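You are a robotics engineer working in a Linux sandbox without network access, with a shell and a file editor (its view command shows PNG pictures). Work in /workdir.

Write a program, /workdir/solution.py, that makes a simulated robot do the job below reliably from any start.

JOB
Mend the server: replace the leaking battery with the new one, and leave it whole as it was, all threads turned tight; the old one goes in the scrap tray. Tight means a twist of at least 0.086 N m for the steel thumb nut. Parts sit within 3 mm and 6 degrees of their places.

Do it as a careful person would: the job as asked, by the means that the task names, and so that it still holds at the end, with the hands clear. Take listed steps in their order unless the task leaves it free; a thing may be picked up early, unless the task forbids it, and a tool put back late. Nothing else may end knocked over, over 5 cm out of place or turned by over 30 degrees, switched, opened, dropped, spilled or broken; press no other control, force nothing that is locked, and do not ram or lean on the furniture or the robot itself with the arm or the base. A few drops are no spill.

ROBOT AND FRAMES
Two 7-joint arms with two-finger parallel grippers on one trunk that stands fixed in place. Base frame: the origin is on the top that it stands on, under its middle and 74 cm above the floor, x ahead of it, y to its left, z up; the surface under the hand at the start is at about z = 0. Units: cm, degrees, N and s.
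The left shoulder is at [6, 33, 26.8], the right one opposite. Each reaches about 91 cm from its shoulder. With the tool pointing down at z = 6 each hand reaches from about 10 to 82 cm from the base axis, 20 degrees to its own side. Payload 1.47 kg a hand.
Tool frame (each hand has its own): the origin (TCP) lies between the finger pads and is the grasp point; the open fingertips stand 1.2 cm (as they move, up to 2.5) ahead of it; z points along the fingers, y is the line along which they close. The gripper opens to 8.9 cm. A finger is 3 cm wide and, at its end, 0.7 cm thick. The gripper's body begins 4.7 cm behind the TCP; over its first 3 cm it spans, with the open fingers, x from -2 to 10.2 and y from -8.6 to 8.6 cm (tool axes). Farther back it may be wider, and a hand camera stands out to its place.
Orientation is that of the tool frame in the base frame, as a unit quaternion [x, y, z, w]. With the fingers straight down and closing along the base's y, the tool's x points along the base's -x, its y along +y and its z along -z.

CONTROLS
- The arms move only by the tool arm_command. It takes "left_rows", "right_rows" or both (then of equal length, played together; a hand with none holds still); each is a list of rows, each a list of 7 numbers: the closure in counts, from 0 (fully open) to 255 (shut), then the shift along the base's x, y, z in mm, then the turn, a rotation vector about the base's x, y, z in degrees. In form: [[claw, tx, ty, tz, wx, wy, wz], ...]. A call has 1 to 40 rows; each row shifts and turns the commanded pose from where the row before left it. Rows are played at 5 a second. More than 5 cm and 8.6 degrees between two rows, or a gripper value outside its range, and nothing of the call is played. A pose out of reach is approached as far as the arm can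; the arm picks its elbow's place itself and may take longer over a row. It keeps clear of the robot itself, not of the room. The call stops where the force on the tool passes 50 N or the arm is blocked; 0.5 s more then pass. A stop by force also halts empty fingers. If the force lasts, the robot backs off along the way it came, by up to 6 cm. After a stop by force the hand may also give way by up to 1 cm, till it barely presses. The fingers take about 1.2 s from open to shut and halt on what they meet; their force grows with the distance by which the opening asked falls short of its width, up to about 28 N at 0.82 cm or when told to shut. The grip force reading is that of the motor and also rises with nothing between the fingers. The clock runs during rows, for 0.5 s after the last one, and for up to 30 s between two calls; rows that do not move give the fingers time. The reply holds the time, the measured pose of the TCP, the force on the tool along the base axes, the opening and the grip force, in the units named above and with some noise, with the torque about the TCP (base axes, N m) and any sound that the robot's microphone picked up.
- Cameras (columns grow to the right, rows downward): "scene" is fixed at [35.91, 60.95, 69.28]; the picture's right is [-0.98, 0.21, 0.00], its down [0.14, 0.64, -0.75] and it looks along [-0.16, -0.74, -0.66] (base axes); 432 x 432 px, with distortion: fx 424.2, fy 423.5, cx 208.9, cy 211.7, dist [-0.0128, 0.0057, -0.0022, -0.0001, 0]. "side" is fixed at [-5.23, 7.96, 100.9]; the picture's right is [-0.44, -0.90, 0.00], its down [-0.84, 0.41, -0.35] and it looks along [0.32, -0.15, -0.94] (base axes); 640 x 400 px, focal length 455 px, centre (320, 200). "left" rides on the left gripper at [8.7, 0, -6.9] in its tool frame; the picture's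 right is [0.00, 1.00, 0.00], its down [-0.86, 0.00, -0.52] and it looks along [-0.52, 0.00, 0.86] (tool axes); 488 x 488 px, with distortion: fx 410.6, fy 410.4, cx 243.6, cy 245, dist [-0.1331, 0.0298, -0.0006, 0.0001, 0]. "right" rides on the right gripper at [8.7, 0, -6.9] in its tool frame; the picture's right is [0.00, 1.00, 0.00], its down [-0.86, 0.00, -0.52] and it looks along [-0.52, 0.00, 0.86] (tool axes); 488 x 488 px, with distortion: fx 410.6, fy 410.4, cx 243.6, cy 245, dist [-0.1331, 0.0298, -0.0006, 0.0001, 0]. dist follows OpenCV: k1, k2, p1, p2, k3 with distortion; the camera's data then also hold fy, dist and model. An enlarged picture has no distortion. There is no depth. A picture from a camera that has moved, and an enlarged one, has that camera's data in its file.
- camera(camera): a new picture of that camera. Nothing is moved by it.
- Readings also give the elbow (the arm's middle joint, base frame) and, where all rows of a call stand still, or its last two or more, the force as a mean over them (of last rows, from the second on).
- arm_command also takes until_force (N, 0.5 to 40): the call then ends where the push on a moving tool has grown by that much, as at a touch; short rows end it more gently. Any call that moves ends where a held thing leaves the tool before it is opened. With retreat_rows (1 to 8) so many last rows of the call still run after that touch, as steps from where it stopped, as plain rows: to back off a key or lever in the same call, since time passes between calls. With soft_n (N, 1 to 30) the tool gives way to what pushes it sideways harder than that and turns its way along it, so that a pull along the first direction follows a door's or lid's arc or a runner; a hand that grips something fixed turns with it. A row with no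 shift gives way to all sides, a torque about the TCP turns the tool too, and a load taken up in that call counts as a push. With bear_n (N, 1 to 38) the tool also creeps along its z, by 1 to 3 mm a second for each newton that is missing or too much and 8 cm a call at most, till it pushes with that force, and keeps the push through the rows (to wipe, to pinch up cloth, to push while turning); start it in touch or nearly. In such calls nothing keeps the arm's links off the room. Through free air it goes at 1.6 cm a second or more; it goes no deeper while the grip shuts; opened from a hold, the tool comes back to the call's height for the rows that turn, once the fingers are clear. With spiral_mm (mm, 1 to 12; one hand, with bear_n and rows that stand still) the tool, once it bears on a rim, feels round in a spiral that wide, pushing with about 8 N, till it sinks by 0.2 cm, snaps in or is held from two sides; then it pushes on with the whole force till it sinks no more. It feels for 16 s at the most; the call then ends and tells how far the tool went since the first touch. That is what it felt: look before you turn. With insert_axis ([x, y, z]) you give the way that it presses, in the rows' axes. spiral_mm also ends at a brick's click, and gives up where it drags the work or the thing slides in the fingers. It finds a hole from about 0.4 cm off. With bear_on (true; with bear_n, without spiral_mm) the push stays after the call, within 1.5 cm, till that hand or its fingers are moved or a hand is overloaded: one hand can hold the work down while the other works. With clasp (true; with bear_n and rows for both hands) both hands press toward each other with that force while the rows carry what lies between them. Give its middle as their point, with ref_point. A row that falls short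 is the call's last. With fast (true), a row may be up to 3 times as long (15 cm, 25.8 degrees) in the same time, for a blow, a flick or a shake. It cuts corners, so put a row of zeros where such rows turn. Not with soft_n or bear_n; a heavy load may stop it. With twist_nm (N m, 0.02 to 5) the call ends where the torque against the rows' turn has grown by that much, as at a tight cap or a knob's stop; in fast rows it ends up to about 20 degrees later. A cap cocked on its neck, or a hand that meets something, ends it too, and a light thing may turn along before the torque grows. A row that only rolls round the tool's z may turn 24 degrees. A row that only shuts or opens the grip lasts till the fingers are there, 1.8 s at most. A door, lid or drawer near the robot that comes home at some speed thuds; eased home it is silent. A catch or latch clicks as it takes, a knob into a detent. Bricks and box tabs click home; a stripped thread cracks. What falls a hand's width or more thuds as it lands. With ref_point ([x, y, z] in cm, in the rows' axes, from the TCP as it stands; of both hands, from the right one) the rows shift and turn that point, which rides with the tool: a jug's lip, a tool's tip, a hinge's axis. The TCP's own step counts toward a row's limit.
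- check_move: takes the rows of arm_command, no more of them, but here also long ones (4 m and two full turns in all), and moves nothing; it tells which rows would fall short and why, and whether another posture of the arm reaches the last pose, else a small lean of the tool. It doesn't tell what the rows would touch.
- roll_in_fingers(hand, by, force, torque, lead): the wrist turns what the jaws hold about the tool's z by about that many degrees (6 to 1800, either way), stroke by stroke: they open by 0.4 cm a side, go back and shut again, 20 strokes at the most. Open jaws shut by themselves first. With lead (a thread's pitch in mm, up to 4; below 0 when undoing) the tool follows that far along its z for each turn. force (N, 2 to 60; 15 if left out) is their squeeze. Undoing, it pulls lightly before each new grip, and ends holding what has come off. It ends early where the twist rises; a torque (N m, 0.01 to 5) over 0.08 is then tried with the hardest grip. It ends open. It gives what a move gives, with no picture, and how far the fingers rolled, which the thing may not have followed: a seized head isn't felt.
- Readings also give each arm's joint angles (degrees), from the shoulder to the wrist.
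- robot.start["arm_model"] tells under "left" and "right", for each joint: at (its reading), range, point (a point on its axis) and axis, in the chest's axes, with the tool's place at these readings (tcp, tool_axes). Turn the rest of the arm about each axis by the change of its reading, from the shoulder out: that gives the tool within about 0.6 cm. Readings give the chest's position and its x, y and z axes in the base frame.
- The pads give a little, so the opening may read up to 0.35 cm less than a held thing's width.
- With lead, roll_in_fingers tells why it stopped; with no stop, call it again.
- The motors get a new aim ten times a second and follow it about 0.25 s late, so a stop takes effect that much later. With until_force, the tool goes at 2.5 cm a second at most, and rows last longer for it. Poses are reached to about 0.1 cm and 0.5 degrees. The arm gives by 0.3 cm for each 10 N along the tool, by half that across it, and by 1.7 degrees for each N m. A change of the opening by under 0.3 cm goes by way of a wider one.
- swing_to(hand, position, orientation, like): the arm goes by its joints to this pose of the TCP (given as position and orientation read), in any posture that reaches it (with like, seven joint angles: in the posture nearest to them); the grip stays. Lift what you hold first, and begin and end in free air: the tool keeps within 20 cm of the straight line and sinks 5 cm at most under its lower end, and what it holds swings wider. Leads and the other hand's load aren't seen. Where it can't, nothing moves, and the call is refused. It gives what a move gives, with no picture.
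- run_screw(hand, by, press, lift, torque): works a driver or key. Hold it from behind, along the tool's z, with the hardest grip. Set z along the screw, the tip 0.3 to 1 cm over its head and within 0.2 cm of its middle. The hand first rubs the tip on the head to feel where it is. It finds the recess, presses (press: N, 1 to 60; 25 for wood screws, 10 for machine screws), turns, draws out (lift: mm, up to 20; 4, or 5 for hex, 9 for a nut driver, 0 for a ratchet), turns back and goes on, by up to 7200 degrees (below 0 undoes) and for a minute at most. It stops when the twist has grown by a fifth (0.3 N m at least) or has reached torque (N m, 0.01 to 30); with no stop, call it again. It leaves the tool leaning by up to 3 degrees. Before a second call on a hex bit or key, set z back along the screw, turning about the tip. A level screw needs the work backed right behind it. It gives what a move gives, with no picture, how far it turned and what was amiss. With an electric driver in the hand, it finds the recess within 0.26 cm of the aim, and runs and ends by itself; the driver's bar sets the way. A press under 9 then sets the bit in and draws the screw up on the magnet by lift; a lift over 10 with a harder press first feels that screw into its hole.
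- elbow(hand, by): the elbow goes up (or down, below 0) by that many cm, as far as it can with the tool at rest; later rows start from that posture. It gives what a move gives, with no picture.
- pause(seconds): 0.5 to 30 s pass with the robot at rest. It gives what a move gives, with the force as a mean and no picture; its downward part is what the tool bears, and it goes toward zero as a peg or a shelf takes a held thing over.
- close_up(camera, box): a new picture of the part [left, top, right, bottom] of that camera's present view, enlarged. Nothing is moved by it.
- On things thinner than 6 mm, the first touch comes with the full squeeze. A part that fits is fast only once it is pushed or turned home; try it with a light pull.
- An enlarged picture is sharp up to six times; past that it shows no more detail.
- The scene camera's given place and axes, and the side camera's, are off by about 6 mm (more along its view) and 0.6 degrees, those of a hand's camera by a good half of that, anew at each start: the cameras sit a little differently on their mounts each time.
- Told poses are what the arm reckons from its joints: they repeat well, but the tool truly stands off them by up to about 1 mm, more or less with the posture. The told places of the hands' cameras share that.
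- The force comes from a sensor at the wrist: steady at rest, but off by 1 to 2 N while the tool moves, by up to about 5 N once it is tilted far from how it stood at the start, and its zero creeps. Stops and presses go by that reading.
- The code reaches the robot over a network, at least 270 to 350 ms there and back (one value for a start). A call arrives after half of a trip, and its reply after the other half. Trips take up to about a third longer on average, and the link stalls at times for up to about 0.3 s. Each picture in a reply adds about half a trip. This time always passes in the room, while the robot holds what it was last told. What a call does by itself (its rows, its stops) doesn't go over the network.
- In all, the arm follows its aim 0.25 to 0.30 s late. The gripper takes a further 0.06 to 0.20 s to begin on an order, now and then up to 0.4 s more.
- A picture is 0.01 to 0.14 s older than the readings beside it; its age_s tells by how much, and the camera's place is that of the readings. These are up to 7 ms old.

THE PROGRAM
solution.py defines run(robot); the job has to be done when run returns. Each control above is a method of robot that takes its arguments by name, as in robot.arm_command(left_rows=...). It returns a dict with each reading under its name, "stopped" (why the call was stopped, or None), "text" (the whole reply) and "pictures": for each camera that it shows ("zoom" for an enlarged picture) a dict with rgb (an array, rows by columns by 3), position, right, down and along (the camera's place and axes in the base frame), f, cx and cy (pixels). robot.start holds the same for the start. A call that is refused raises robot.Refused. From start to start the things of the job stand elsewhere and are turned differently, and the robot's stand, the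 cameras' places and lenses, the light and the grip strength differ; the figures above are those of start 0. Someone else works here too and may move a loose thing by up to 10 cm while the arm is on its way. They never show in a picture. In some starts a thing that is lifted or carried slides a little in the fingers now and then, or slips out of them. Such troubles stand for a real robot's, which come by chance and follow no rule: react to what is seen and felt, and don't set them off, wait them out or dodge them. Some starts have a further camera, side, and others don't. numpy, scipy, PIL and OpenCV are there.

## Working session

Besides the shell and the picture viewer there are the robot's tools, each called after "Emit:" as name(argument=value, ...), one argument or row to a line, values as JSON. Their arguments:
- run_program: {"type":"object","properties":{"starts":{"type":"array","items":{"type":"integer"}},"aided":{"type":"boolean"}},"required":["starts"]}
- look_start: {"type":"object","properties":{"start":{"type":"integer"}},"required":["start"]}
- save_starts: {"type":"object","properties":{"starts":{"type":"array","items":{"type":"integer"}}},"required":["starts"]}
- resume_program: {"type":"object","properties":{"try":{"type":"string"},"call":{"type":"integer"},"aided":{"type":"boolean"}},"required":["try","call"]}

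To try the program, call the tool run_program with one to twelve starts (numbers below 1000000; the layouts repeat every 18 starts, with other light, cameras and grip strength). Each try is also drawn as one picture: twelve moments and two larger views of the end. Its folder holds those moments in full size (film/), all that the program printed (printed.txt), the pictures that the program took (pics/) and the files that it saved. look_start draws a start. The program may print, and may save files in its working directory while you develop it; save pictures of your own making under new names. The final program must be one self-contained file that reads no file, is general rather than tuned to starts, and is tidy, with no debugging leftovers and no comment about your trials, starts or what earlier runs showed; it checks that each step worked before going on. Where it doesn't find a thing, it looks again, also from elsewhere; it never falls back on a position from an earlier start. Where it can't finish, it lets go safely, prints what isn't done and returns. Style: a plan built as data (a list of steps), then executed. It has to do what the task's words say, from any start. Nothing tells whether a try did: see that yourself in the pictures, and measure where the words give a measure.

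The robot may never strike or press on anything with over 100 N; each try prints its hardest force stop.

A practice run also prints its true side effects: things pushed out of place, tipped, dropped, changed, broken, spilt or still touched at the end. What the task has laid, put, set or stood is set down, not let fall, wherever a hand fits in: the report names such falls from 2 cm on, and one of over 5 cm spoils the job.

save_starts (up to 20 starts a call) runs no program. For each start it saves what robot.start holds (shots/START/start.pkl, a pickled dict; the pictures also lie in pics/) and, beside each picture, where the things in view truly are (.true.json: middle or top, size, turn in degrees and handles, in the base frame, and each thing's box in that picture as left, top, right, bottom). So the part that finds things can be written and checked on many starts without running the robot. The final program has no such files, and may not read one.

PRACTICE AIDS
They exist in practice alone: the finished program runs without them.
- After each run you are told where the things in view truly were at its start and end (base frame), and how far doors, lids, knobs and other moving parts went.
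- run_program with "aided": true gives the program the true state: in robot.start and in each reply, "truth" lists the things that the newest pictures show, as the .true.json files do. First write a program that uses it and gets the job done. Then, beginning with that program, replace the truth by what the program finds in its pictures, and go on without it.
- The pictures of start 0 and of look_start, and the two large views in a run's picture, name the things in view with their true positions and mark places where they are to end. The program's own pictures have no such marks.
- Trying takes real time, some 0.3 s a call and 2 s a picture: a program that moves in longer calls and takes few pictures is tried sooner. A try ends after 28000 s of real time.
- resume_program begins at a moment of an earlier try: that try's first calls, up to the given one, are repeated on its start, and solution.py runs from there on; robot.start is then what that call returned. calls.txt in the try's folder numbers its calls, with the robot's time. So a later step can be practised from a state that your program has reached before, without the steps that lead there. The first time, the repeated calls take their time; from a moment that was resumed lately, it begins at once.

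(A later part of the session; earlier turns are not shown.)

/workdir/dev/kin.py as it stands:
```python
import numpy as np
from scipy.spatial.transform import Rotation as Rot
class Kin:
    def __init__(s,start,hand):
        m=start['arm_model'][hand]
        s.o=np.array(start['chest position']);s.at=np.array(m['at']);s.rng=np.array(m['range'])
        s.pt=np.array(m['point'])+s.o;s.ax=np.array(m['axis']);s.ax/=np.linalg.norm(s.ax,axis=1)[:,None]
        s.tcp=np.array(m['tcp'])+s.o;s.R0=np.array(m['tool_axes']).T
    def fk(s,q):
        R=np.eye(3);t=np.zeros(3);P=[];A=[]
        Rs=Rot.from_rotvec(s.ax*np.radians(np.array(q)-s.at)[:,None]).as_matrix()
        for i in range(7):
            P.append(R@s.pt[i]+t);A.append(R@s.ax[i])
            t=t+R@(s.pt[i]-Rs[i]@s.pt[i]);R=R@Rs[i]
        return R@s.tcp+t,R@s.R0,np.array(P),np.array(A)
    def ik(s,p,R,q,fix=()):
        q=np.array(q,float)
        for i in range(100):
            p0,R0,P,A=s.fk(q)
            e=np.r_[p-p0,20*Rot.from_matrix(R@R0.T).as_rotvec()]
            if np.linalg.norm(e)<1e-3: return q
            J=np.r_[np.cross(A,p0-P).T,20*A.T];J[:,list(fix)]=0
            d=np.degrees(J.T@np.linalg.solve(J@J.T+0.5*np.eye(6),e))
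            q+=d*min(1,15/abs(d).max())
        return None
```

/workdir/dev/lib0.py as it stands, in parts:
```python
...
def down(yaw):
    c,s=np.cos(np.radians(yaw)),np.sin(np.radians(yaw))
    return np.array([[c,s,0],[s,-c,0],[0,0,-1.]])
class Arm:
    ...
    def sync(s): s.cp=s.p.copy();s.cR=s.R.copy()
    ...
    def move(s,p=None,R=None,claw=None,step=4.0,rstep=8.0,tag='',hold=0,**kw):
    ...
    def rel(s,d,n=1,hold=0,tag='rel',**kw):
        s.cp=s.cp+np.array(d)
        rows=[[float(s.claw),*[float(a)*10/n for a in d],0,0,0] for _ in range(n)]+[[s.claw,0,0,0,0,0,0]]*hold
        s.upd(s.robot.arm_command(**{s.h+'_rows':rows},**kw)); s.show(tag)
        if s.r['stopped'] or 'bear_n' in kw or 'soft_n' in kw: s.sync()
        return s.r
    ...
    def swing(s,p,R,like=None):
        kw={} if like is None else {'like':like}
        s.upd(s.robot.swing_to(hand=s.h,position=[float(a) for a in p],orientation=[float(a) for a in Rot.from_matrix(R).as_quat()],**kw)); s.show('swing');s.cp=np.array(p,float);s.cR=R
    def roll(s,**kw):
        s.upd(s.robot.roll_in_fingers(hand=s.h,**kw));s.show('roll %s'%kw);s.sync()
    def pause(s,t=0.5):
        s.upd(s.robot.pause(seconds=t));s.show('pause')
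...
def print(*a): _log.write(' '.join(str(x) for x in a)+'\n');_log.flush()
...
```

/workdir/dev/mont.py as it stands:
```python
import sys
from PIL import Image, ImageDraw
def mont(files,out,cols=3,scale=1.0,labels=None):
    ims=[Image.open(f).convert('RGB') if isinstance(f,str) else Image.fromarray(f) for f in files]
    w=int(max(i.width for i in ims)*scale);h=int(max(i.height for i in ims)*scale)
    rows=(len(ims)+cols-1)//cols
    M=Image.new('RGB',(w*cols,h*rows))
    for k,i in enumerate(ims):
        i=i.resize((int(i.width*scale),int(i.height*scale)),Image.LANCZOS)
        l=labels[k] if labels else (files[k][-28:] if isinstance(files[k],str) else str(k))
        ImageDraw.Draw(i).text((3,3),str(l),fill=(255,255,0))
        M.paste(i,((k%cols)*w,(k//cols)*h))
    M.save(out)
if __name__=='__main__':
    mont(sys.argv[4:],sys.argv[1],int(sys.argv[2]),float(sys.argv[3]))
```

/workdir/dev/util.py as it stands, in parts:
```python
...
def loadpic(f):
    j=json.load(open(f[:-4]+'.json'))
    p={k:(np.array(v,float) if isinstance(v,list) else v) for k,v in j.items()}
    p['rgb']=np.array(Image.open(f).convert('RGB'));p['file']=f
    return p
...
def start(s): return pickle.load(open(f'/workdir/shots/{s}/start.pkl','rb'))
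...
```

```bash
cd /workdir; cat > dev/e6.py <<'E'
import re
def run(robot):
    L=Arm(robot,'left');A=Arm(robot,'right');K=Kin(robot.start,'right')
    L.move([30,25,38])
    flip=abs(robot.start['pictures']['scene']['position'][0]+29.16)>0.005
    print('flip',flip)
    A.move([30,-55,33],down(-70),claw=110)
    p=np.array([32,-33,22.])
    if flip:
        q=K.ik(p,down(85),[0,-10,0,140,165,-50,90],fix=[4]);print(q)
        A.swing(p,down(85),[float(a) for a in q])
    else: A.move(p,down(0))
    for r in (13,14,15,16,17,18,20,22,24):
        out=[]
        for yaw in ((0,30,60,90,120,150) if flip else (-150,-120,-90,-60,-30,0,30,60,90,120,150)):
            w=Rot.from_matrix(down(yaw)@A.cR.T).as_rotvec(degrees=True)
            rows=[[110,0,0,0,*map(float,w)],[110,(r-26)*10,0,0,0,0,0]]+[[110,0,0,-20,0,0,0]]*9
            t=robot.check_move(right_rows=rows)['text']
            m=re.search(r'row (\d+)',t)
            out.append('%d:%s'%(yaw,'ok' if 'every' in t else 'z%d%s'%(26-2*int(m.group(1)),'B' if 'body' in t else 'J' if 'joint' in t else t)))
        print(r,' '.join(out))
    for r,yaw in ((16,85),(20,85),(20,0)):
        P=lambda z:[6+r*np.cos(0.9),-33+r*np.sin(0.9),z]
        A.move([6+25*np.cos(0.9),-33+25*np.sin(0.9),22],down(yaw+52));A.sync()
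        for z in (22,16,12,10,8,6,4,22):
            A.move(P(z),down(yaw+52));print('      elbow',A.r['right_elbow'],[v for k,v in A.r.items() if 'allow' in k]);A.sync()
            if z==4: robot.camera(camera='side')
E
cat dev/lib0.py dev/kin.py dev/e6.py > solution.py
```

```text
(no output)
```

Emit:
run_program(
  starts=[11,29],
)

```text
start 11: the program ran to its end; ended at 95 s after 132 calls; force stops 0; side effects: none; picture: runs/012_start11/film.png
truly, at the start (base frame, cm): server base middle [21.6, -36.3, 4.4], turned -95.0 degrees; new battery middle [9.9, -50.8, 1.0], turned 177.0 degrees; main board middle [21.6, -36.3, 4.9], turned -95.0 degrees; server cover middle [21.6, -36.3, 5.7], turned -95.0 degrees; steel thumb nut middle [22.1, -30.8, 8.5], turned -95.0 degrees; steel thumb nut middle [21.0, -41.8, 8.5], turned -95.0 degrees; leaking battery middle [21.6, -36.3, 2.0], turned -95.0 degrees; scrap tray top [28.7, -56.6, 0.3], turned 9.0 degrees; coffee mug middle [47.0, 7.0, 4.8], turned 168.0 degrees; scrap tray middle [28.7, -56.6, 1.5], turned 9.0 degrees
truly, at the end (base frame, cm): server base middle [21.6, -36.3, 4.4], turned -95.0 degrees; new battery middle [9.9, -50.8, 1.0], turned 177.0 degrees; main board middle [21.6, -36.3, 4.9], turned -95.0 degrees; server cover middle [21.6, -36.3, 5.7], turned -95.0 degrees; steel thumb nut middle [22.1, -30.8, 8.5], turned -95.0 degrees; steel thumb nut middle [21.0, -41.8, 8.5], turned -95.0 degrees; scrap tray top [28.7, -56.6, 0.3], turned 9.0 degrees; coffee mug middle [47.0, 7.0, 4.8], turned 168.0 degrees

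start 29: the program ran to its end; ended at 67 s after 87 calls; force stops 0; side effects: none; picture: runs/012_start29/film.png
truly, at the start (base frame, cm): server base middle [21.6, -36.3, 4.4], turned -95.0 degrees; new battery middle [9.9, -50.8, 1.0], turned 177.0 degrees; main board middle [21.6, -36.3, 4.9], turned -95.0 degrees; server cover middle [21.6, -36.3, 5.7], turned -95.0 degrees; steel thumb nut middle [22.1, -30.8, 8.5], turned -95.0 degrees; steel thumb nut middle [21.0, -41.8, 8.5], turned -95.0 degrees; scrap tray top [28.7, -56.6, 0.3], turned 9.0 degrees; coffee mug middle [47.0, 7.0, 4.8], turned 168.0 degrees; scrap tray middle [28.7, -56.6, 1.5], turned 9.0 degrees
truly, at the end (base frame, cm): server base middle [21.6, -36.3, 4.4], turned -95.0 degrees; new battery middle [9.9, -50.8, 1.0], turned 177.0 degrees; main board middle [21.6, -36.3, 4.9], turned -95.0 degrees; server cover middle [21.6, -36.3, 5.7], turned -95.0 degrees; steel thumb nut middle [22.1, -30.8, 8.5], turned -95.0 degrees; steel thumb nut middle [21.0, -41.8, 8.5], turned -95.0 degrees; scrap tray top [28.7, -56.6, 0.3], turned 9.0 degrees; coffee mug middle [47.0, 7.0, 4.8], turned 168.0 degrees; server leaflet middle [53.2, -44.9, 13.3], turned -107.0 degrees; scrap tray middle [28.7, -56.6, 1.5], turned 9.0 degrees
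```

```bash
cd /workdir; for d in runs/012*; do echo $d; sed -E 's/ F \[[^]]*\] T \[[^]]*\] w [0-9.]+ [0-9.]+//; s/^mv \[[^]]*\]//' $d/log.txt | cut -c1-260 | paste -sd' ' | sed 's/  t /\n/g; s/ \([12][0-9] -\?[01][:5]\)/\n\1/g' | tr -s ' '; done
```

```text
runs/012_start11
 t 3.0 p [30.09, 24.97, 38.07] yaw 180.00 tilt 0.00 q [39, -43, -12, 127, -8, 96, -150] flip False
6.9 p [30.13, -54.91, 32.94] yaw -69.80 tilt 0.16 q [-54, -30, 9, 128, 4, 82, 23] 
9.6 p [32.02, -33.05, 21.99] yaw 0.23 tilt 0.41 q [-22, -46, 19, 154, 14, 71, -14] 
13 -150:z22B -120:z10J -90:z22B -60:z12B -30:z10J 0:z10J 30:z10J 60:z10J 90:z22B 120:z22B 150:z22B
14 -150:z22B -120:z8J -90:z14B -60:z8J -30:z8J 0:z8J 30:z8J 60:z8J 90:z14B 120:z8J 150:z20B
15 -150:z18B -120:z6J -90:z6J -60:z6J -30:z6J 0:z6J 30:z6J 60:z6J 90:z6J 120:z6J 150:z12B
16 -150:z10B -120:z6J -90:z6J -60:z6J -30:z6J 0:z6J 30:z6J 60:z6J 90:z6J 120:z6J 150:z6J
17 -150:z8J -120:ok -90:ok -60:ok -30:ok 0:ok 30:ok 60:ok 90:ok 120:ok 150:ok
18 -150:z6J -120:z4B -90:z4B -60:ok -30:ok 0:ok 30:ok 60:ok 90:ok 120:ok 150:ok
20 -150:ok -120:ok -90:ok -60:ok -30:ok 0:ok 30:ok 60:ok 90:ok 120:ok 150:ok
22 -150:ok -120:ok -90:ok -60:ok -30:ok 0:ok 30:ok 60:ok 90:ok 120:ok 150:ok
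24 -150:ok -120:ok -90:ok -60:ok -30:ok 0:ok 30:ok 60:ok 90:ok 120:ok 150:ok
53.8 p [21.6, -13.39, 22.05] yaw 136.93 tilt 0.16 q [33, -48, 16, 155, 12, 72, -97] 
55.3 p [16.03, -20.46, 21.86] yaw 137.44 tilt 0.26 q [35, -73, 11, 165, 10, 88, -99] elbow [-16.31, -47.61, 40.1] [[120.0, -70.0]]
56.7 p [15.88, -20.47, 16.06] yaw 136.93 tilt 0.23 q [38, -75, 13, 175, 13, 80, -98] elbow [-16.11, -48.7, 39.2] [[120.0, -60.0]]
58.1 p [15.97, -20.49, 12.0] yaw 136.82 tilt 0.23 q [35, -75, 22, 181, 22, 75, -102] elbow [-17.22, -47.12, 38.9] [[10.0, -70.0]]
59.2 p [15.96, -20.45, 11.89] yaw 136.82 tilt 0.11 q [34, -76, 24, 181, 24, 75, -104] ["right hand out of reach, approached as far as the arm can: row 1 (row 1: the arm would meet the robot's body; short by 1.9 cm and 0.0 degrees)"] elbow [-18.01, -46.29, 38.42] [[0.0, -70.0]]
60.5 p [15.95, -20.46, 11.89] yaw 136.82 tilt 0.11 q [34, -76, 24, 181, 24, 75, -104] ["right hand out of reach, approached as far as the arm can: row 1 (row 1: the arm would meet the robot's body; short by 3.9 cm and 0.0 degrees)"] elbow [-17.89, -46.29, 38.4] [[0.0, -70.0]]
61.6 p [15.95, -20.46, 11.89] yaw 136.82 tilt 0.11 q [34, -76, 24, 181, 24, 75, -104] ["right hand out of reach, approached as far as the arm can: row 1 (row 1: the arm would meet the robot's body; short by 2.9 cm and 0.0 degrees)"] elbow [-17.89, -46.29, 38.4] [[0.0, -70.0]]
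62.8 p [15.95, -20.46, 11.89] yaw 136.82 tilt 0.11 q [34, -76, 24, 181, 24, 75, -104] ["right hand out of reach, approached as far as the arm can: row 1 (row 1: the arm would meet the robot's body; short by 3.9 cm and 0.0 degrees)"] elbow [-17.89, -46.29, 38.4] [[0.0, -70.0]]
64.9 p [15.94, -20.45, 22.03] yaw 137.04 tilt 0.41 q [27, -75, 16, 164, 16, 90, -106] elbow [-18.8, -43.91, 39.1] [[30.0, -80.0]]
66.5 p [21.61, -13.44, 21.98] yaw 137.04 tilt 0.36 q [22, -50, 24, 155, 19, 74, -105] 
67.8 p [18.37, -17.29, 21.91] yaw 136.93 tilt 0.23 q [26, -64, 20, 161, 18, 82, -105] elbow [-16.5, -41.89, 44.1] [[160.0, -170.0]]
69.2 p [18.39, -17.42, 16.09] yaw 136.93 tilt 0.41 q [27, -63, 24, 170, 22, 72, -105] elbow [-16.19, -42.1, 44.5] [[240.0, -150.0]]
70.5 p [18.46, -17.39, 12.01] yaw 136.93 tilt 0.16 q [30, -59, 26, 175, 26, 63, -105] elbow [-14.78, -42.09, 46.01] [[80.0, -150.0]]
71.7 p [18.46, -17.31, 10.0] yaw 136.93 tilt 0.16 q [31, -55, 28, 177, 28, 57, -105] elbow [-13.6, -41.71, 47.42] [[20.0, -140.0]]
73.2 p [18.43, -17.3, 8.02] yaw 137.29 tilt 0.16 q [35, -49, 26, 180, 25, 50, -102] elbow [-10.99, -42.1, 49.49] [[0.0, -130.0]]
74.6 p [18.48, -17.32, 5.98] yaw 136.82 tilt 0.26 q [38, -42, 22, 181, 22, 41, -99] elbow [-7.61, -41.21, 52.0] [[0.0, -80.0]]
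75.8 p [18.43, -17.31, 5.82] yaw 136.82 tilt 0.11 q [37, -42, 24, 181, 24, 41, -100] ["right hand out of reach, approached as far as the arm can: row 1 (row 1: the arm would meet the robot's body; short by 1.9 cm and 0.0 degrees)"] elbow [-7.9, -40.9, 51.89] [[0.0, -80.0]]
78.3 p [18.41, -17.35, 22.05] yaw 136.93 tilt 0.23 q [32, -62, 15, 161, 13, 80, -100] elbow [-14.68, -44.4, 44.98] [[170.0, -170.0]]
81.5 p [21.49, -13.33, 22.01] yaw 52.10 tilt 0.26 q [6, -57, 35, 154, 30, 80, -30] 
82.9 p [18.43, -17.34, 22.0] yaw 52.21 tilt 0.47 q [11, -70, 29, 160, 27, 87, -32] elbow [-20.01, -35.3, 41.1] [[90.0, -250.0]]
84.2 p [18.41, -17.36, 16.02] yaw 51.80 tilt 0.34 q [14, -69, 35, 168, 33, 78, -31] elbow [-19.69, -36.2, 41.39] [[160.0, -240.0]]
85.7 p [18.46, -17.4, 11.98] yaw 52.21 tilt 0.11 q [16, -66, 42, 174, 40, 71, -32] elbow [-19.2, -36.5, 42.29] [[10.0, -230.0]]
87.2 p [18.38, -17.25, 10.02] yaw 51.70 tilt 0.00 q [26, -57, 34, 177, 33, 60, -24] elbow [-15.2, -40.09, 46.41] [[0.0, -220.0]]
88.6 p [18.5, -17.37, 8.02] yaw 52.21 tilt 0.11 q [32, -50, 28, 179, 28, 50, -19] elbow [-11.68, -41.2, 49.3] [[0.0, -220.0]]
91.2 p [18.41, -17.34, 5.92] yaw 52.10 tilt 0.16 q [92, -58, -60, 178, -59, 60, 37] elbow [11.21, -56.5, 44.3] [[160.0, -220.0]]
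92.3 p [18.47, -17.33, 4.03] yaw 52.10 tilt 0.00 q [93, -52, -65, 178, -64, 53, 38] elbow [11.9, -54.41, 46.61] [[150.0, -220.0]]
94.9 p [18.34, -17.29, 22.02] yaw 51.70 tilt 0.51 q [98, -73, -32, 160, -30, 90, 36] elbow [12.39, -59.0, 39.79] [[210.0, -250.0]]
runs/012_start29
 t 2.7 p [30.01, 25.01, 38.02] yaw 180.00 tilt 0.11 q [34, -43, -9, 127, -6, 95, -153] flip True
6.3 p [30.06, -54.94, 32.92] yaw -70.21 tilt 0.16 q [-53, -30, 8, 128, 4, 82, 24] [ 59.83870286 -17.79919921 -48.7668286 130.09214233 165. -62.66892762 114.49520284] swing t 10.6 p [31.97, -32.93, 22.02] yaw 85.06 tilt 0.16 q [56, -17, -46, 130, 166, -62, 113] 
13 0:z24J 30:z20B 60:z4B 90:z22B 120:z22B 150:z22B
14 0:z24J 30:ok 60:z4B 90:z22B 120:z4B 150:z20B
15 0:z24J 30:ok 60:ok 90:z4B 120:ok 150:z12B
16 0:z24J 30:ok 60:ok 90:ok 120:ok 150:ok
17 0:z24J 30:ok 60:ok 90:ok 120:ok 150:ok
18 0:z24J 30:ok 60:ok 90:ok 120:ok 150:ok
20 0:z24J 30:z4J 60:ok 90:ok 120:ok 150:ok
22 0:z24J 30:ok 60:ok 90:ok 120:ok 150:ok
24 0:z24J 30:ok 60:ok 90:ok 120:ok 150:ok
31.0 p [21.53, -13.39, 21.99] yaw 136.93 tilt 0.26 q [79, -13, -23, 131, 174, -61, 102] 
32.5 p [15.94, -20.53, 21.98] yaw 137.18 tilt 0.51 q [76, -33, -14, 148, 171, -65, 110] elbow [4.41, -44.79, 54.09] [[70.0, -60.0]]
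33.8 p [15.99, -20.42, 16.01] yaw 136.67 tilt 0.36 q [77, -28, -18, 154, 170, -53, 110] elbow [5.41, -42.39, 55.01] [[70.0, -60.0]]
35.0 p [15.92, -20.43, 12.0] yaw 137.18 tilt 0.26 q [76, -23, -18, 158, 170, -45, 110] elbow [6.0, -39.9, 55.8] [[70.0, -60.0]]
36.2 p [15.99, -20.56, 9.95] yaw 137.18 tilt 0.26 q [76, -20, -20, 159, 170, -40, 108] elbow [6.4, -38.6, 56.0] [[70.0, -60.0]]
37.3 p [16.01, -20.42, 8.06] yaw 136.82 tilt 0.32 q [77, -15, -20, 160, 171, -35, 108] elbow [6.99, -36.39, 56.39] [[70.0, -70.0]]
38.4 p [15.89, -20.47, 5.96] yaw 136.82 tilt 0.34 q [77, -11, -22, 161, 172, -30, 106] elbow [7.71, -34.4, 56.51] [[70.0, -70.0]]
39.4 p [15.95, -20.48, 4.01] yaw 137.18 tilt 0.51 q [77, -7, -22, 162, 173, -25, 105] elbow [8.2, -32.29, 56.5] [[70.0, -70.0]]
41.7 p [15.97, -20.51, 22.1] yaw 137.18 tilt 0.26 q [78, -33, -16, 147, 170, -65, 111] elbow [4.89, -45.0, 53.99] [[70.0, -60.0]]
43.3 p [21.52, -13.37, 21.9] yaw 136.67 tilt 0.26 q [80, -13, -24, 131, 174, -61, 103] 
44.6 p [18.42, -17.34, 21.99] yaw 137.29 tilt 0.16 q [78, -24, -19, 141, 172, -63, 107] elbow [6.08, -40.7, 55.61] [[70.0, -350.0]]
45.9 p [18.47, -17.33, 15.98] yaw 136.82 tilt 0.16 q [79, -19, -22, 147, 171, -51, 107] elbow [7.01, -38.32, 56.11] [[70.0, -350.0]]
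47.0 p [18.4, -17.38, 12.05] yaw 136.67 tilt 0.16 q [79, -14, -23, 150, 172, -43, 106] elbow [7.49, -35.81, 56.39] [[70.0, -360.0]]
48.0 p [18.45, -17.28, 10.05] yaw 137.29 tilt 0.11 q [79, -11, -24, 151, 173, -39, 104] elbow [7.9, -34.31, 56.49] [[70.0, -360.0]]
49.1 p [18.44, -17.3, 7.94] yaw 137.29 tilt 0.16 q [79, -7, -25, 152, 174, -35, 102] elbow [8.41, -32.41, 56.5] [[70.0, -350.0]]
50.2 p [18.42, -17.4, 6.04] yaw 136.82 tilt 0.36 q [85, -4, -33, 153, 176, -30, 99] elbow [9.01, -30.92, 56.3] [[70.0, -350.0]]
52.3 p [18.45, -17.3, 4.0] yaw 137.08 tilt 0.16 q [147, -18, -82, 157, 144, -31, 140] elbow [15.9, -33.21, 54.91] [[70.0, -360.0]]
54.6 p [18.44, -17.38, 21.96] yaw 136.67 tilt 0.26 q [121, -40, -43, 143, 152, -70, 139] elbow [17.3, -44.59, 51.79] [[70.0, -350.0]]
57.7 p [21.35, -13.96, 21.96] yaw 62.01 tilt 0.36 q [72, -14, -18, 132, 176, -61, 175] ['right hand out of reach, approached as far as the arm can: row 11 (row 11: joint 5, 7 at its end (1 is at the shoulder); short by 0.4 cm and 7.0 degrees)']
58.8 p [21.32, -14.11, 21.98] yaw 62.01 tilt 0.36 q [72, -14, -18, 133, 175, -61, 175] ['right hand out of reach, approached as far as the arm can: row 1 (row 1: joint 5, 7 at its end (1 is at the shoulder); short by 2.1 cm and 5.0 degrees)'] elbow [6.69, -35.91, 56.41] [[0.0, -360.0]]
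59.8 p [21.29, -14.33, 21.78] yaw 61.49 tilt 0.34 q [72, -15, -18, 133, 175, -61, 176] ['right hand out of reach, approached as far as the arm can: row 1 (row 1: joint 5, 7 at its end (1 is at the shoulder); short by 3.4 cm and 5.0 degrees)'] elbow [6.69, -36.01, 56.38] [[0.0, -360.0]]
60.9 p [21.26, -14.57, 21.16] yaw 61.49 tilt 0.34 q [72, -15, -18, 134, 175, -60, 175] ['right hand out of reach, approached as far as the arm can: row 1 (row 1: joint 5, 7 at its end (1 is at the shoulder); short by 3.0 cm and 3.0 degrees)'] elbow [6.69, -36.01, 56.38] [[0.0, -360.0]]
61.9 p [21.17, -14.94, 20.26] yaw 61.02 tilt 0.36 q [71, -15, -18, 136, 175, -58, 176] ['right hand out of reach, approached as far as the arm can: row 1 (row 1: joint 5, 7 at its end (1 is at the shoulder); short by 3.0 cm and 3.0 degrees)'] elbow [6.7, -36.1, 56.39] [[0.0, -360.0]]
63.0 p [21.11, -15.27, 19.25] yaw 60.67 tilt 0.36 q [71, -15, -18, 138, 175, -56, 176] ['right hand out of reach, approached as far as the arm can: row 1 (row 1: joint 5, 7 at its end (1 is at the shoulder); short by 2.1 cm and 2.0 degrees)'] elbow [6.7, -36.01, 56.42] [[0.0, -360.0]]
64.0 p [21.0, -15.53, 18.08] yaw 60.00 tilt 0.34 q [70, -14, -18, 139, 175, -54, 176] ['right hand out of reach, approached as far as the arm can: row 1 (row 1: joint 5, 7 at its end (1 is at the shoulder); short by 2.3 cm and 2.0 degrees)'] elbow [6.7, -35.8, 56.39] [[0.0, -360.0]]
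65.1 p [21.02, -15.8, 17.0] yaw 59.49 tilt 0.36 q [70, -14, -18, 141, 175, -52, 176] ['right hand out of reach, approached as far as the arm can: row 1 (row 1: joint 5, 7 at its end (1 is at the shoulder); short by 2.4 cm and 2.0 degrees)'] elbow [6.81, -35.5, 56.5] [[0.0, -360.0]]
66.7 p [20.96, -15.89, 17.1] yaw 59.49 tilt 0.36 q [70, -14, -18, 141, 175, -52, 176] ['right hand out of reach, approached as far as the arm can: row 1 (row 1: joint 5, 7 at its end (1 is at the shoulder); short by 2.7 cm and 4.0 degrees)'] elbow [6.71, -35.72, 56.39] [[0.0, -360.0]]
```

```bash
cd /workdir; cat > dev/e7.py <<'E'
def run(robot):
    L=Arm(robot,'left');A=Arm(robot,'right');K=Kin(robot.start,'right')
    L.move([20,60,40],down(-120))
    A.show=lambda tag='':print(tag[:6],np.round((A.p-A.cp)*10,1),np.round(Rot.from_matrix(A.R@A.cR.T).as_rotvec(degrees=True),2),A.r['time_s'])
    A.move([25,5,20],down(90),claw=150)
    A.pause()
    for i in range(3): A.rel([0,0,0],tag='zero')
    for i in range(6): A.rel([0.02,0,0],tag='x+')
    for i in range(6): A.rel([0,0.03,0],tag='y+')
    for i in range(6): A.rel([0,-0.03,0],tag='y-')
    for i in range(10): A.rel([0,0,-0.3],n=2,tag='z-')
    for i in range(4): A.rel([0,0,-1.5],n=5,tag='z--',until_force=3)
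    data=[]
    rng=np.random.default_rng(0)
    for i in range(8):
        q0=A.r['right_joint angles'];p0,R0=A.cp,A.cR
        A.move([rng.uniform(18,36),rng.uniform(-8,18),rng.uniform(16,25)],down(rng.uniform(-20,140)))
        data.append((q0,p0,R0,A.cp,A.cR,A.r['right_joint angles']))
    pickle.dump(data,open('moves.pkl','wb'))
    for j3 in (0,30,0):
        q=np.array(A.r['right_joint angles']);q[0]+=q[2]-j3;q[2]=j3
        q=K.ik(A.cp,A.cR,q,fix=[2]);A.swing(A.cp,A.cR,[float(a) for a in q]);print(np.round(q),A.r['right_joint angles'])
E
cat dev/lib0.py dev/kin.py dev/e7.py > solution.py; cd dev; python3 - <<'E'
from util import *
from scipy.spatial.transform import Rotation as Rot
for s in range(5):
    d=start(s)
    for h in ('left','right'):
        R=np.array(d['arm_model'][h]['tool_axes']).T;p=d['pictures'][h]
        print(s,h,np.round(R.T@(p['position']-d[h+'_position']),2),np.round(R.T@p['along'],4),np.round(R.T@p['right'],4))
mont([start(s)['pictures']['left']['rgb'][290:400,0:130] for s in range(8)],'../view/a.png',8,1.3)
E
```

```text
0 left [ 8.68 -0.08 -6.98] [-5.182e-01 -3.000e-04  8.552e-01] [-2.e-04  1.e+00  2.e-04]
0 right [ 8.63 -0.02 -7.06] [-5.185e-01 -3.000e-04  8.551e-01] [-4.e-04  1.e+00  1.e-04]
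1 left [ 8.63 -0.06 -6.98] [-5.175e-01  6.000e-04  8.558e-01] [ 3.e-04  1.e+00 -6.e-04]
1 right [ 8.65  0.03 -7.08] [-5.174e-01  5.000e-04  8.557e-01] [ 2.e-04  1.e+00 -5.e-04]
2 left [ 8.72 -0.07 -7.  ] [-5.168e-01 -6.000e-04  8.561e-01] [-0.0031  1.     -0.0011]
2 right [ 8.73 -0.04 -7.05] [-5.169e-01 -5.000e-04  8.560e-01] [-0.0027  1.     -0.0012]
3 left [ 8.74  0.1  -7.01] [-5.177e-01 -7.000e-04  8.556e-01] [2.e-04 1.e+00 9.e-04]
3 right [ 8.68  0.   -7.1 ] [-0.5177 -0.0009  0.8556] [-1.e-04  1.e+00  9.e-04]
4 left [ 8.6  -0.04 -6.96] [-5.183e-01  2.000e-04  8.552e-01] [-1.e-04  1.e+00 -4.e-04]
4 right [ 8.66  0.02 -7.08] [-5.181e-01  5.000e-04  8.554e-01] [ 2.e-04  1.e+00 -4.e-04]
```

Emit:
run_program(
  starts=[14],
  aided=true,
)

```text
start 14: the program ran to its end; ended at 78 s after 49 calls; force stops 0; side effects: none; picture: runs/013_start14/film.png
truly, at the start (base frame, cm): server base middle [24.8, 15.7, 4.4], turned -86.0 degrees; new battery middle [34.3, -1.2, 1.0], turned 92.0 degrees; main board middle [24.8, 15.7, 4.9], turned -86.0 degrees; server cover middle [24.8, 15.7, 5.7], turned -86.0 degrees; steel thumb nut middle [24.5, 21.2, 8.5], turned -86.0 degrees; steel thumb nut middle [25.2, 10.2, 8.5], turned -86.0 degrees; scrap tray top [24.1, -24.8, 0.3], turned -27.0 degrees; server leaflet middle [51.0, 1.6, 13.3], turned -92.0 degrees; coffee mug middle [47.1, 47.0, 4.8], turned 168.0 degrees
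truly, at the end (base frame, cm): server base middle [24.8, 15.7, 4.4], turned -86.0 degrees; new battery middle [34.3, -1.2, 1.0], turned 92.0 degrees; main board middle [24.8, 15.7, 4.9], turned -86.0 degrees; server cover middle [24.8, 15.7, 5.7], turned -86.0 degrees; steel thumb nut middle [24.5, 21.2, 8.5], turned -86.0 degrees; steel thumb nut middle [25.2, 10.2, 8.5], turned -86.0 degrees; scrap tray top [24.1, -24.8, 0.3], turned -27.0 degrees; server leaflet middle [51.0, 1.6, 13.3], turned -92.0 degrees; scrap tray middle [24.1, -24.8, 1.5], turned -27.0 degrees
```

```bash
cd /workdir; d=$(ls -d runs/* | tail -1); tr -s ' ' < $d/log.txt; cd dev; python3 - <<E
from util import *
from kin import *
K=Kin(start(14),'right')
for q0,p0,R0,p1,R1,q1 in pickle.load(open('../$d/moves.pkl','rb')):
    q=np.array(q0);w=Rot.from_matrix(R1@R0.T).as_rotvec()
    for t in np.linspace(0,1,15): q=K.ik(p0+(p1-p0)*t,Rot.from_rotvec(w*t).as_matrix()@R0,q)
    print(np.round(np.array(q1)-q0),np.round(q-q1,1))
E
```

```text
mv [20. 60. 40.] t 2.7 p [19.96, 60.1, 40.04] yaw -119.84 tilt 0.11 F [-0.4, -0.4, 0.2] T [0.05, -0.06, 0.0] w 8.88 0.0 q [24, -59, -40, 113, -37, 114, -136] 
mv [25 [-0.1 0.1 0.2] [-0.16 0. 0. ] 6.0
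pause [0.4 0.1 0.4] [-0.08 0.08 0.08] 7.2
zero [0.4 0.1 0.4] [-0.08 0.08 0.08] 8.3
zero [0.4 0.1 0.4] [-0.08 0.08 0.08] 9.3
zero [0.4 0.1 0.4] [-0.08 0.08 0.08] 10.4
x+ [0.2 0.1 0.4] [-0.08 0.08 0.08] 11.4
x+ [0. 0.1 0.4] [-0.08 0.08 0.08] 12.5
x+ [-0.2 0.1 0.4] [-0.08 0.08 0.08] 13.6
x+ [-0.4 0.1 0.4] [-0.08 0.08 0.08] 14.6
x+ [0.6 0.7 0.5] [-0.08 0.08 0.08] 15.6
x+ [0.3 0.7 0.4] [-0.08 0.08 0.08] 16.7
y+ [0.3 0.4 0.4] [-0.08 0.08 0.08] 17.7
y+ [0.3 0.1 0.4] [-0.08 0.08 0.08] 18.8
y+ [ 0.3 -0.2 0.4] [-0.08 0.08 0.08] 19.8
y+ [-0.4 0.3 0.4] [-0.08 0.08 0.08] 20.9
y+ [0.4 0.5 0.5] [-0.08 0.08 0.08] 21.9
y+ [0.5 0.1 0.4] [-0.08 0.08 0.08] 23.0
y- [0.5 0.5 0.4] [-0.08 0.08 0.08] 24.0
y- [0.5 0.8 0.4] [-0.08 0.08 0.08] 25.1
y- [ 0.3 -0.3 0.1] [-0.08 0.08 0.08] 26.1
y- [0.4 0.1 0.3] [-0.08 0.08 0.08] 27.1
y- [0.4 0.4 0.3] [-0.08 0.08 0.08] 28.2
y- [0.4 0.7 0.3] [-0.08 0.08 0.08] 29.2
z- [0.4 0.6 0. ] [-0.08 0.08 0.08] 30.5
z- [0.3 0.4 0. ] [-0.08 0.08 0.08] 31.8
z- [0.4 0.5 0.1] [-0.08 0.08 0.08] 33.0
z- [ 0.4 0.9 -0.1] [-0.08 0.08 0.08] 34.2
z- [0.6 0.6 0.7] [-0.08 0.08 0.08] 35.5
z- [0.2 0.2 0.3] [-0.08 0.08 0.08] 36.7
z- [0.2 0.2 0. ] [-0.08 0.08 0.08] 38.0
z- [0.4 0.3 0.8] [-0.08 0.08 0.08] 39.2
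z- [0.3 0.4 0.5] [-0.08 0.08 0.08] 40.5
z- [0.2 0.4 0.4] [-0.08 0.08 0.08] 41.7
z-- [0.4 0.6 0.5] [0. 0.16 0.08] 43.5
z-- [0.1 0.6 0.7] [-0.08 0.08 0.08] 45.4
z-- [0.4 0.3 0.5] [-0.08 0.08 0.08] 47.2
z-- [-0.1 -0.1 -0.1] [-0.08 0.08 0.08] 49.1
mv [29 [-0.2 -0.1 -0.5] [ 0.24 0.08 -0.02] 52.7
mv [32 [ 0.4 -0.2 0.1] [0.15 0.17 0.25] 56.6
mv [27 [ 0.6 -0.9 0.8] [0.02 0.11 0.11] 60.4
mv [33 [ 0.3 -1.2 0.1] [ 0.35 -0.09 0.16] 62.7
mv [33 [0.5 0.2 1.2] [-0.26 0.01 0.38] 64.5
mv [18 [0.8 0.2 1.5] [0. 0. 0.13] 67.2
mv [29 [ 1.2 -0.4 1.5] [-0.21 0.08 0.14] 69.4
mv [30 [ 0.5 -0.7 0.5] [-0.21 -0.08 -0.03] 73.5
swing [ 0.1 0.2 -0.4] [-0.21 -0.08 -0.03] 74.6
[ 60. 3. 0. 114. -0. 63. 18.] [53.1, 3.4, 7.0, 114.0, -0.6, 62.7, 18.1]
swing [ 0.2 -0. -0.6] [-0.17 -0.19 -0.03] 76.2
[ 31. 4. 30. 114. -2. 63. 19.] [37.8, 3.6, 22.6, 114.1, -1.8, 62.7, 19.0]
swing [ 0. -0.7 0.4] [-0.17 -0.19 -0.03] 77.6
[ 60. 3. 0. 114. -0. 63. 18.] [54.1, 3.2, 5.9, 114.2, -0.5, 62.7, 18.0]
[ -9. -12.  -2.   2.   7.   9.  92.] [ 0.6  0.2 -0.6 -0.3 -0.4  0.2  0.3]
[  5.  30.   7. -41. -17.  15. -95.] [ 0.4  0.  -0.3 -0.1 -0.2  0.1  0.5]
[ 14.  -6. -12.   2.   6.   1. 117.] [ 0.2  0.1 -0.1 -0.1 -0.1 -0.1  0.2]
[-13. -32. -13.  36.   8.  -6. -57.] [ 0.8  0.5 -0.5 -0.5 -0.4  0.3  0.6]
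[  7.  22.   6. -17.  -4.  -5. -24.] [ 0.4 -0.2 -0.5  0.4  0.2 -0.6  0.2]
[ 12. -37.  -2.  28.   8.   8. -32.] [-1.8 -0.3  1.9  0.3  1.1 -0.2 -0.8]
[  3.  22. -11. -23.  -7.   1. -57.] [ 0.7 -0.2 -0.5  0.4 -0.1 -0.4  0.4]
[ -3.  14.   6. -10.  -1.  -4.  99.] [ 1.5 -0.  -1.5  0.2  0.2 -0.2 -0.1]
```

View /workdir/view/a.png

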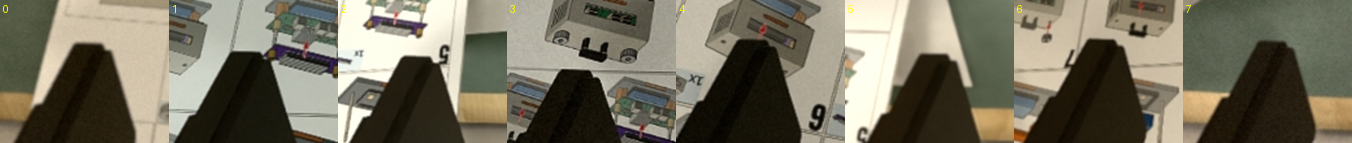

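```bash
cd /workdir/dev; cat > p1_geom.py <<'E'
# ------------------------------------------------------------------ geometry

def frame(rotation=None, origin=(0, 0, 0)):
    pose = np.eye(4)
    pose[:3, 3] = origin
    if rotation is not None:
        pose[:3, :3] = rotation
    return pose


def shift(x=0.0, y=0.0, z=0.0):
    return frame(origin=(x, y, z))


def twist(step):
    """The pose for a shift (cm) and a rotation vector (degrees), six numbers in all."""
    return frame(cv2.Rodrigues(np.radians(np.asarray(step[3:], float)))[0], step[:3])


def untwist(pose):
    return np.r_[pose[:3, 3], Rotation.from_matrix(pose[:3, :3]).as_rotvec(degrees=True)]


def upright(x, y, z, yaw):
    return twist([x, y, z, 0, 0, yaw])


def hanging(x, y, z, yaw):
    """The tool with its fingers straight down and its camera toward yaw."""
    return upright(x, y, z, yaw) @ np.diag([1.0, -1.0, -1.0, 1.0])


def apply(pose, points):
    return np.asarray(points, float) @ pose[:3, :3].T + pose[:3, 3]


def yaw_of(pose):
    return np.degrees(np.arctan2(pose[1, 0], pose[0, 0]))


def lean_of(pose):
    return np.degrees(np.arccos(np.clip(pose[2, 2], -1, 1)))


def wrap(angle):
    return (angle + 180) % 360 - 180


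def at_height(pose, z):
    return shift(z=z - pose[2, 3]) @ pose


def gap(a, b):
    """Shift and rotation vector, in base axes, that lead from pose a to pose b."""
    return untwist(frame(b[:3, :3] @ a[:3, :3].T, b[:3, 3] - a[:3, 3]))


def stepped(pose, step):
    return frame(twist(step)[:3, :3] @ pose[:3, :3], pose[:3, 3] + step[:3])


def grid(*axes):
    return np.stack(np.meshgrid(*axes, indexing="ij"), -1).reshape(-1, len(axes))


def span(low, high, pitch):
    return np.linspace(low, high, int(np.ceil((high - low) / pitch - 1e-6)) + 1)


E
cat > p3_fit.py <<'E'
# ------------------------------------------------------------------ shapes

class Prism:
    """An upright convex prism. One without height is a mark on a surface, such as a hole."""

    def __init__(self, outline, low, high, weight=1.0):
        self.outline, self.low, self.high = np.asarray(outline, float), low, high
        sides = np.roll(self.outline, -1, 0) - self.outline
        lengths = norm(sides, axis=1)
        along = np.c_[sides / lengths[:, None], np.zeros(len(sides))]
        out = np.cross(along, UP)
        self.normals = np.r_[out, [UP, -UP]]
        self.offsets = np.r_[(out[:, :2] * self.outline).sum(1), high, -low]
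        rims = [(high, UP), (low, -UP)] if high > low else [(high, UP)]
        edges = []
        for i, corner in enumerate(self.outline):
            count = int(np.ceil(lengths[i] / EDGE_PITCH))
            share = weight * np.sqrt(lengths[i] / count / EDGE_PITCH)
            for (z, cap), t in itertools.product(rims, (np.arange(count) + 0.5) / count):
                edges.append([*(corner + t * sides[i]), z, *along[i], *cap,
                              *(out[i] if high > low else -cap), share])
            count = int((high - low) / EDGE_PITCH + 0.4)
            for t in (np.arange(count) + 0.5) / max(count, 1):
                edges.append([*corner, low + t * (high - low), *UP, *out[i - 1], *out[i], weight])
        # Each row: a point on an edge, its direction, the normals of its two faces, a weight.
        self.edges = np.array(edges if weight else []).reshape(-1, 13)

    def blocks(self, points, eye, skin=-0.02):
        """Which of the points this prism hides from the eye."""
        if self.high <= self.low:
            return np.zeros(len(points), bool)
        room = self.offsets + skin - points @ self.normals.T
        rate = (eye - points) @ self.normals.T
        reach = room / np.where(np.abs(rate) < 1e-9, 1e-9, rate)
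        enter = np.where(rate <= -1e-9, reach, 0).max(1).clip(0)
        leave = np.where(rate > -1e-9, reach, 1).min(1).clip(None, 1)
        return enter < leave


def block(x0, x1, y0, y1, low, high, weight=1.0):
    return Prism([(x0, y0), (x1, y0), (x1, y1), (x0, y1)], low, high, weight)


def slab(length, width, low, high, weight=1.0):
    return block(-length / 2, length / 2, -width / 2, width / 2, low, high, weight)


def post(x, radius, low, high, weight=1.0):
    angles = np.linspace(0, 2 * np.pi, 20, endpoint=False)
    return Prism(radius * 1.008 * np.c_[np.cos(angles), np.sin(angles)] + (x, 0), low, high, weight)


def on_rods(radius, low, high, weight=1.0):
    return [post(x, radius, low, high, weight) for x in (-ROD_X, ROD_X)]


# ------------------------------------------------------------------ pictures

class Mount:
    """How a camera truly sits, relative to the place that is told for it."""

    def __init__(self):
        self.error = np.eye(4)
        self.known = False


class View:
    """One picture with its camera. Screens are (pose, prisms) pairs that ride in front of it."""

    def __init__(self, picture, mount=None, tool=None, screens=()):
        self.rgb = np.ascontiguousarray(picture["rgb"], np.uint8)
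        axes = np.array([picture["right"], picture["down"], picture["along"]], float).T
        self.told = frame(Rotation.from_matrix(axes).as_matrix(), picture["position"])
        self.focal = np.array([picture["f"], picture.get("fy", picture["f"])], float)
        self.centre = np.array([picture["cx"], picture["cy"]], float)
        self.lens = np.array(picture.get("dist", np.zeros(5)), float)
        self.mount, self.tool, self.screens = mount or Mount(), tool, list(screens)
        self.tone = np.log(cv2.GaussianBlur(self.rgb.astype(np.float32), (0, 0), 0.7) + 60)

    @property
    def pose(self):
        return self.told @ self.mount.error

    @property
    def eye(self):
        return self.pose[:3, 3]

    def project(self, points, pose=None):
        pose = self.pose if pose is None else pose
        local = (points - pose[:3, 3]) @ pose[:3, :3]
        depth = np.maximum(local[..., 2], 1e-3)
        x, y = (local[..., 0] / depth).clip(-9, 9), (local[..., 1] / depth).clip(-9, 9)
        k1, k2, p1, p2, k3 = self.lens
        r2 = np.minimum(x * x + y * y, 1.2)
        radial = 1 + r2 * (k1 + r2 * (k2 + r2 * k3))
        bent = np.stack([x * radial + 2 * p1 * x * y + p2 * (r2 + 2 * x * x),
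                         y * radial + 2 * p2 * x * y + p1 * (r2 + 2 * y * y)], -1)
        return self.centre + self.focal * bent

    def holds(self, pixels, margin=2):
        size = np.array(self.rgb.shape[1::-1])
        return ((pixels > margin) & (pixels < size - 1 - margin)).all(-1)

    def hidden(self, points, bodies=()):
        """Which points lie behind one of the bodies or behind the camera's own screens."""
        hidden = np.zeros(len(points), bool)
        for group, skin in ((bodies, -0.02), (self.screens, 0.05)):
            for pose, prisms in group:
                back = inv(pose)
                local, eye = apply(back, points), apply(back, self.eye)
                for prism in prisms:
                    hidden |= prism.blocks(local, eye, skin)
        return hidden

    def outline(self, pose, prisms, others=()):
        """Points, directions and weights (in the shape's frame) of its outlines in this view."""
        edges = np.concatenate([prism.edges for prism in prisms])
        sight = apply(inv(pose), self.eye) - edges[:, :3]
        sight /= norm(sight, axis=1)[:, None]
        turning = (sight * edges[:, 6:9]).sum(1) * (sight * edges[:, 9:12]).sum(1) < 0
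        edges = edges[turning & (np.abs((sight * edges[:, 3:6]).sum(1)) < 0.96)]
        points = apply(pose, edges[:, :3])
        seen = self.holds(self.project(points)) & ~self.hidden(points, [(pose, prisms), *others])
        return edges[seen, :3], edges[seen, 3:6], edges[seen, 12]

    def across(self, pose, points, directions):
        """The pixels of edge points, and the unit vectors across the edges there."""
        pixels = self.project(apply(pose, points))
        along = self.project(apply(pose, points + 0.01 * directions)) - pixels
        along /= norm(along, axis=1)[:, None] + 1e-12
        return pixels, along[:, ::-1] * (1, -1)

    def scale(self, point):
        """Pixels to the cm at a point."""
        return self.focal[0] / max(norm(point - self.eye), 1.0)


def sample(image, pixels):
    """The image's values at pixels of any shape, zero outside of it."""
    flat = pixels.reshape(-1, 2).astype(np.float32)
    padded = np.r_[flat, np.zeros((-len(flat) % 1024 or 1024, 2), np.float32)].reshape(-1, 1024, 2)
    values = cv2.remap(image, padded, None, cv2.INTER_LINEAR)
    return values.reshape(-1, *image.shape[2:])[:len(flat)].reshape(pixels.shape[:-1] + image.shape[2:])


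def nearest_edges(view, pixels, normals, reach):
    """For each pixel, the offset along its normal to the likeliest edge, and how clear that is."""
    offsets = np.arange(-np.ceil(reach) - 1.5, np.ceil(reach) + 1.6, 0.5)
    line = pixels[:, None] + offsets[:, None] * normals[:, None]
    line = line.clip(0, np.array(view.rgb.shape[1::-1]) - 1.0)
    sideways = (normals[:, ::-1] * (1, -1))[:, None]
    profile = sum(sample(view.tone, line + s * sideways * view.holds(line)[..., None])
                  for s in (-1.3, 0, 1.3)) / 3
    slope = norm(profile[:, 2:] - profile[:, :-2], axis=2)
    before, here, after, offsets = slope[:, :-2], slope[:, 1:-1], slope[:, 2:], offsets[2:-2]
    clear = ((here >= before) & (here > after)) * here ** 2 / (here ** 2 + FAINT_EDGE ** 2)
    best = (clear * here ** 0.3 * np.exp(-(offsets / reach) ** 2 * 1.5)).argmax(1)
    at = np.arange(len(best)), best
    bend = np.minimum(before[at] - 2 * here[at] + after[at], -1e-9)
    return offsets[best] + (0.25 * (before[at] - after[at]) / bend).clip(-0.25, 0.25), clear[at]


def fit(views, prisms, pose, slack, others=(), reaches=(6, 4, 3, 2, 2), pivot=None, mount=None,
        expected=None):
    """Lay a shape's outlines on the edges in the views; gives its pose and the share that agrees.

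    slack is how far each of the six freedoms about the pivot may stray from the expected pose.
    With a mount, the place of the camera on the hand is solved for as well.
    """
    pivot = np.eye(4) if pivot is None else pivot
    home, unpivot = (pose if expected is None else expected) @ pivot, inv(pivot)
    state = untwist(inv(home) @ pose @ pivot)
    slack = np.array(slack, float)
    if mount:
        state, slack = np.r_[state, untwist(mount.error)], np.r_[slack, MOUNT_SLACK]
    share = 0.0

    def misses(trial):
        placed = home @ twist(trial[:6]) @ unpivot
        return np.concatenate([
            ((view.project(apply(placed, points), view.told @ twist(trial[6:]) if mount else None)
              - found) * normals).sum(1) for view, points, found, normals in matches])

    for reach in reaches:
        matches, weights, clarity = [], [], []
        for view in views:
            points, directions, weight = view.outline(pose, prisms, others)
            if len(points):
                pixels, normals = view.across(pose, points, directions)
                offset, clear = nearest_edges(view, pixels, normals, reach)
                matches.append((view, points, pixels + offset[:, None] * normals, normals))
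                weights.append(weight)
                clarity.append(clear)
        if sum(map(len, weights)) < 15:
            return pose, 0.0
        weights, clarity = np.concatenate(weights), np.concatenate(clarity)
        miss = misses(state)
        rates = np.array([misses(state + nudge) - miss for nudge in np.eye(len(state)) * 1e-3]).T / 1e-3
        change = np.zeros(len(state))
        for tolerance in (0.6 * reach, 0.4 * reach, 0.3 * reach, 0.3 * reach):
            trust = weights * clarity / (1 + ((miss + rates @ change) / tolerance) ** 2) ** 2
            change = -np.linalg.solve(rates.T * trust @ rates + np.diag(slack ** -2.0),
                                      rates.T @ (trust * miss) + state / slack ** 2)
        state = state + change
        share = (weights * clarity * np.exp(-((miss + rates @ change) / 1.3) ** 2)).sum() / weights.sum()
        pose = home @ twist(state[:6]) @ unpivot
        if mount:
            mount.error = twist(state[6:])
    return pose, share


E
cat > p0_head.py <<'E'
import itertools

import cv2
import numpy as np
from numpy.linalg import inv, norm
from scipy import ndimage
from scipy.spatial.transform import Rotation

UP = np.array([0.0, 0.0, 1.0])
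ROD_X = 5.5
EDGE_PITCH = 0.25
FAINT_EDGE = 0.05
MOUNT_SLACK = (0.4, 0.4, 0.4, 0.4, 0.4, 0.4)
E
cat p0_head.py p1_geom.py p3_fit.py > v0.py
cat > t1.py <<'E'
from util import *
from v0 import *
np.set_printoptions(precision=2,suppress=True,linewidth=200)
D='../runs/010_start14/pics/'
fs=sorted(glob.glob(D+'*_zoom.png'))
M=Mount()
BASE=[slab(13.2,6.4,0,1),*on_rods(.25,1,8.3)]
vs=[View(loadpic(f),M) for f in fs[12:17]]
pose=upright(24.9,15.6,0,-87)
pose,sh=fit(vs,BASE,pose,[1,1,.001,.01,.01,5],reaches=(25,20,15,10,6,4,3,2,2),mount=M)
print(untwist(pose),sh,untwist(M.error))
pickle.dump((pose,M.error),open('cal14.pkl','wb'))
def plane(v,pose,z,axis='z',res=0.02):
    if axis=='z':
        X,Y=np.meshgrid(np.arange(-7,7,res),np.arange(3.6,-3.6,-res));P=np.stack([X,Y,X*0+z],-1);y0=3.6
    else:
        X,Y=np.meshgrid(np.arange(-7,7,res),np.arange(axis,axis-7.2,-res));P=np.stack([X,X*0+z,Y],-1);y0=axis
    o=np.ascontiguousarray(sample(v.rgb,v.project(apply(pose,P))))
    o=(255*(o/255.)**0.7).astype(np.uint8)
    for x in range(-7,8):
        for y in range(-4,12): cv2.drawMarker(o,(int(round((x+7)/res)),int(round((y0-y)/res))),(255,0,0) if x and y else (0,255,255),cv2.MARKER_CROSS,7)
    return o
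V=lambda r,n:View(loadpic(glob.glob(f'../runs/{r}_start14/pics/{n}_*.png')[0]),M)
if __name__=='__main__':
    L=[('010',266,1.6,'z'),('010',197,3.8,'z'),('009',163,5.55,'z'),('009',163,3.96,'z'),('008',130,7.3,'z'),('010',273,0,9),('009',170,-2.8,7),('010',204,-.9,7)]
    mont([plane(V(r,n),pose,z,a) for r,n,z,a in L],'../view/a.png',2,1,L)
E
python3 t1.py
```

```text
[ 24.94  15.55  -0.     0.    -0.   -86.95] 0.5740093914475544 [ 0.48  0.26 -0.3   0.1  -0.28  0.26]Traceback (most recent call last):
  File "/workdir/dev/t1.py", line 26, in <module>
    mont([plane(V(r,n),pose,z,a) for r,n,z,a in L],'../view/a.png',2,1,L)
                ~^^^^^
  File "/workdir/dev/t1.py", line 23, in <lambda>
    V=lambda r,n:View(loadpic(glob.glob(f'../runs/{r}_start14/pics/{n}_*.png')[0]),M)
                              ~~~~~~~~~~~~~~~~~~~~~~~~~~~~~~~~~~~~~~~~~~~~~~~~^^^
IndexError: list index out of range
```

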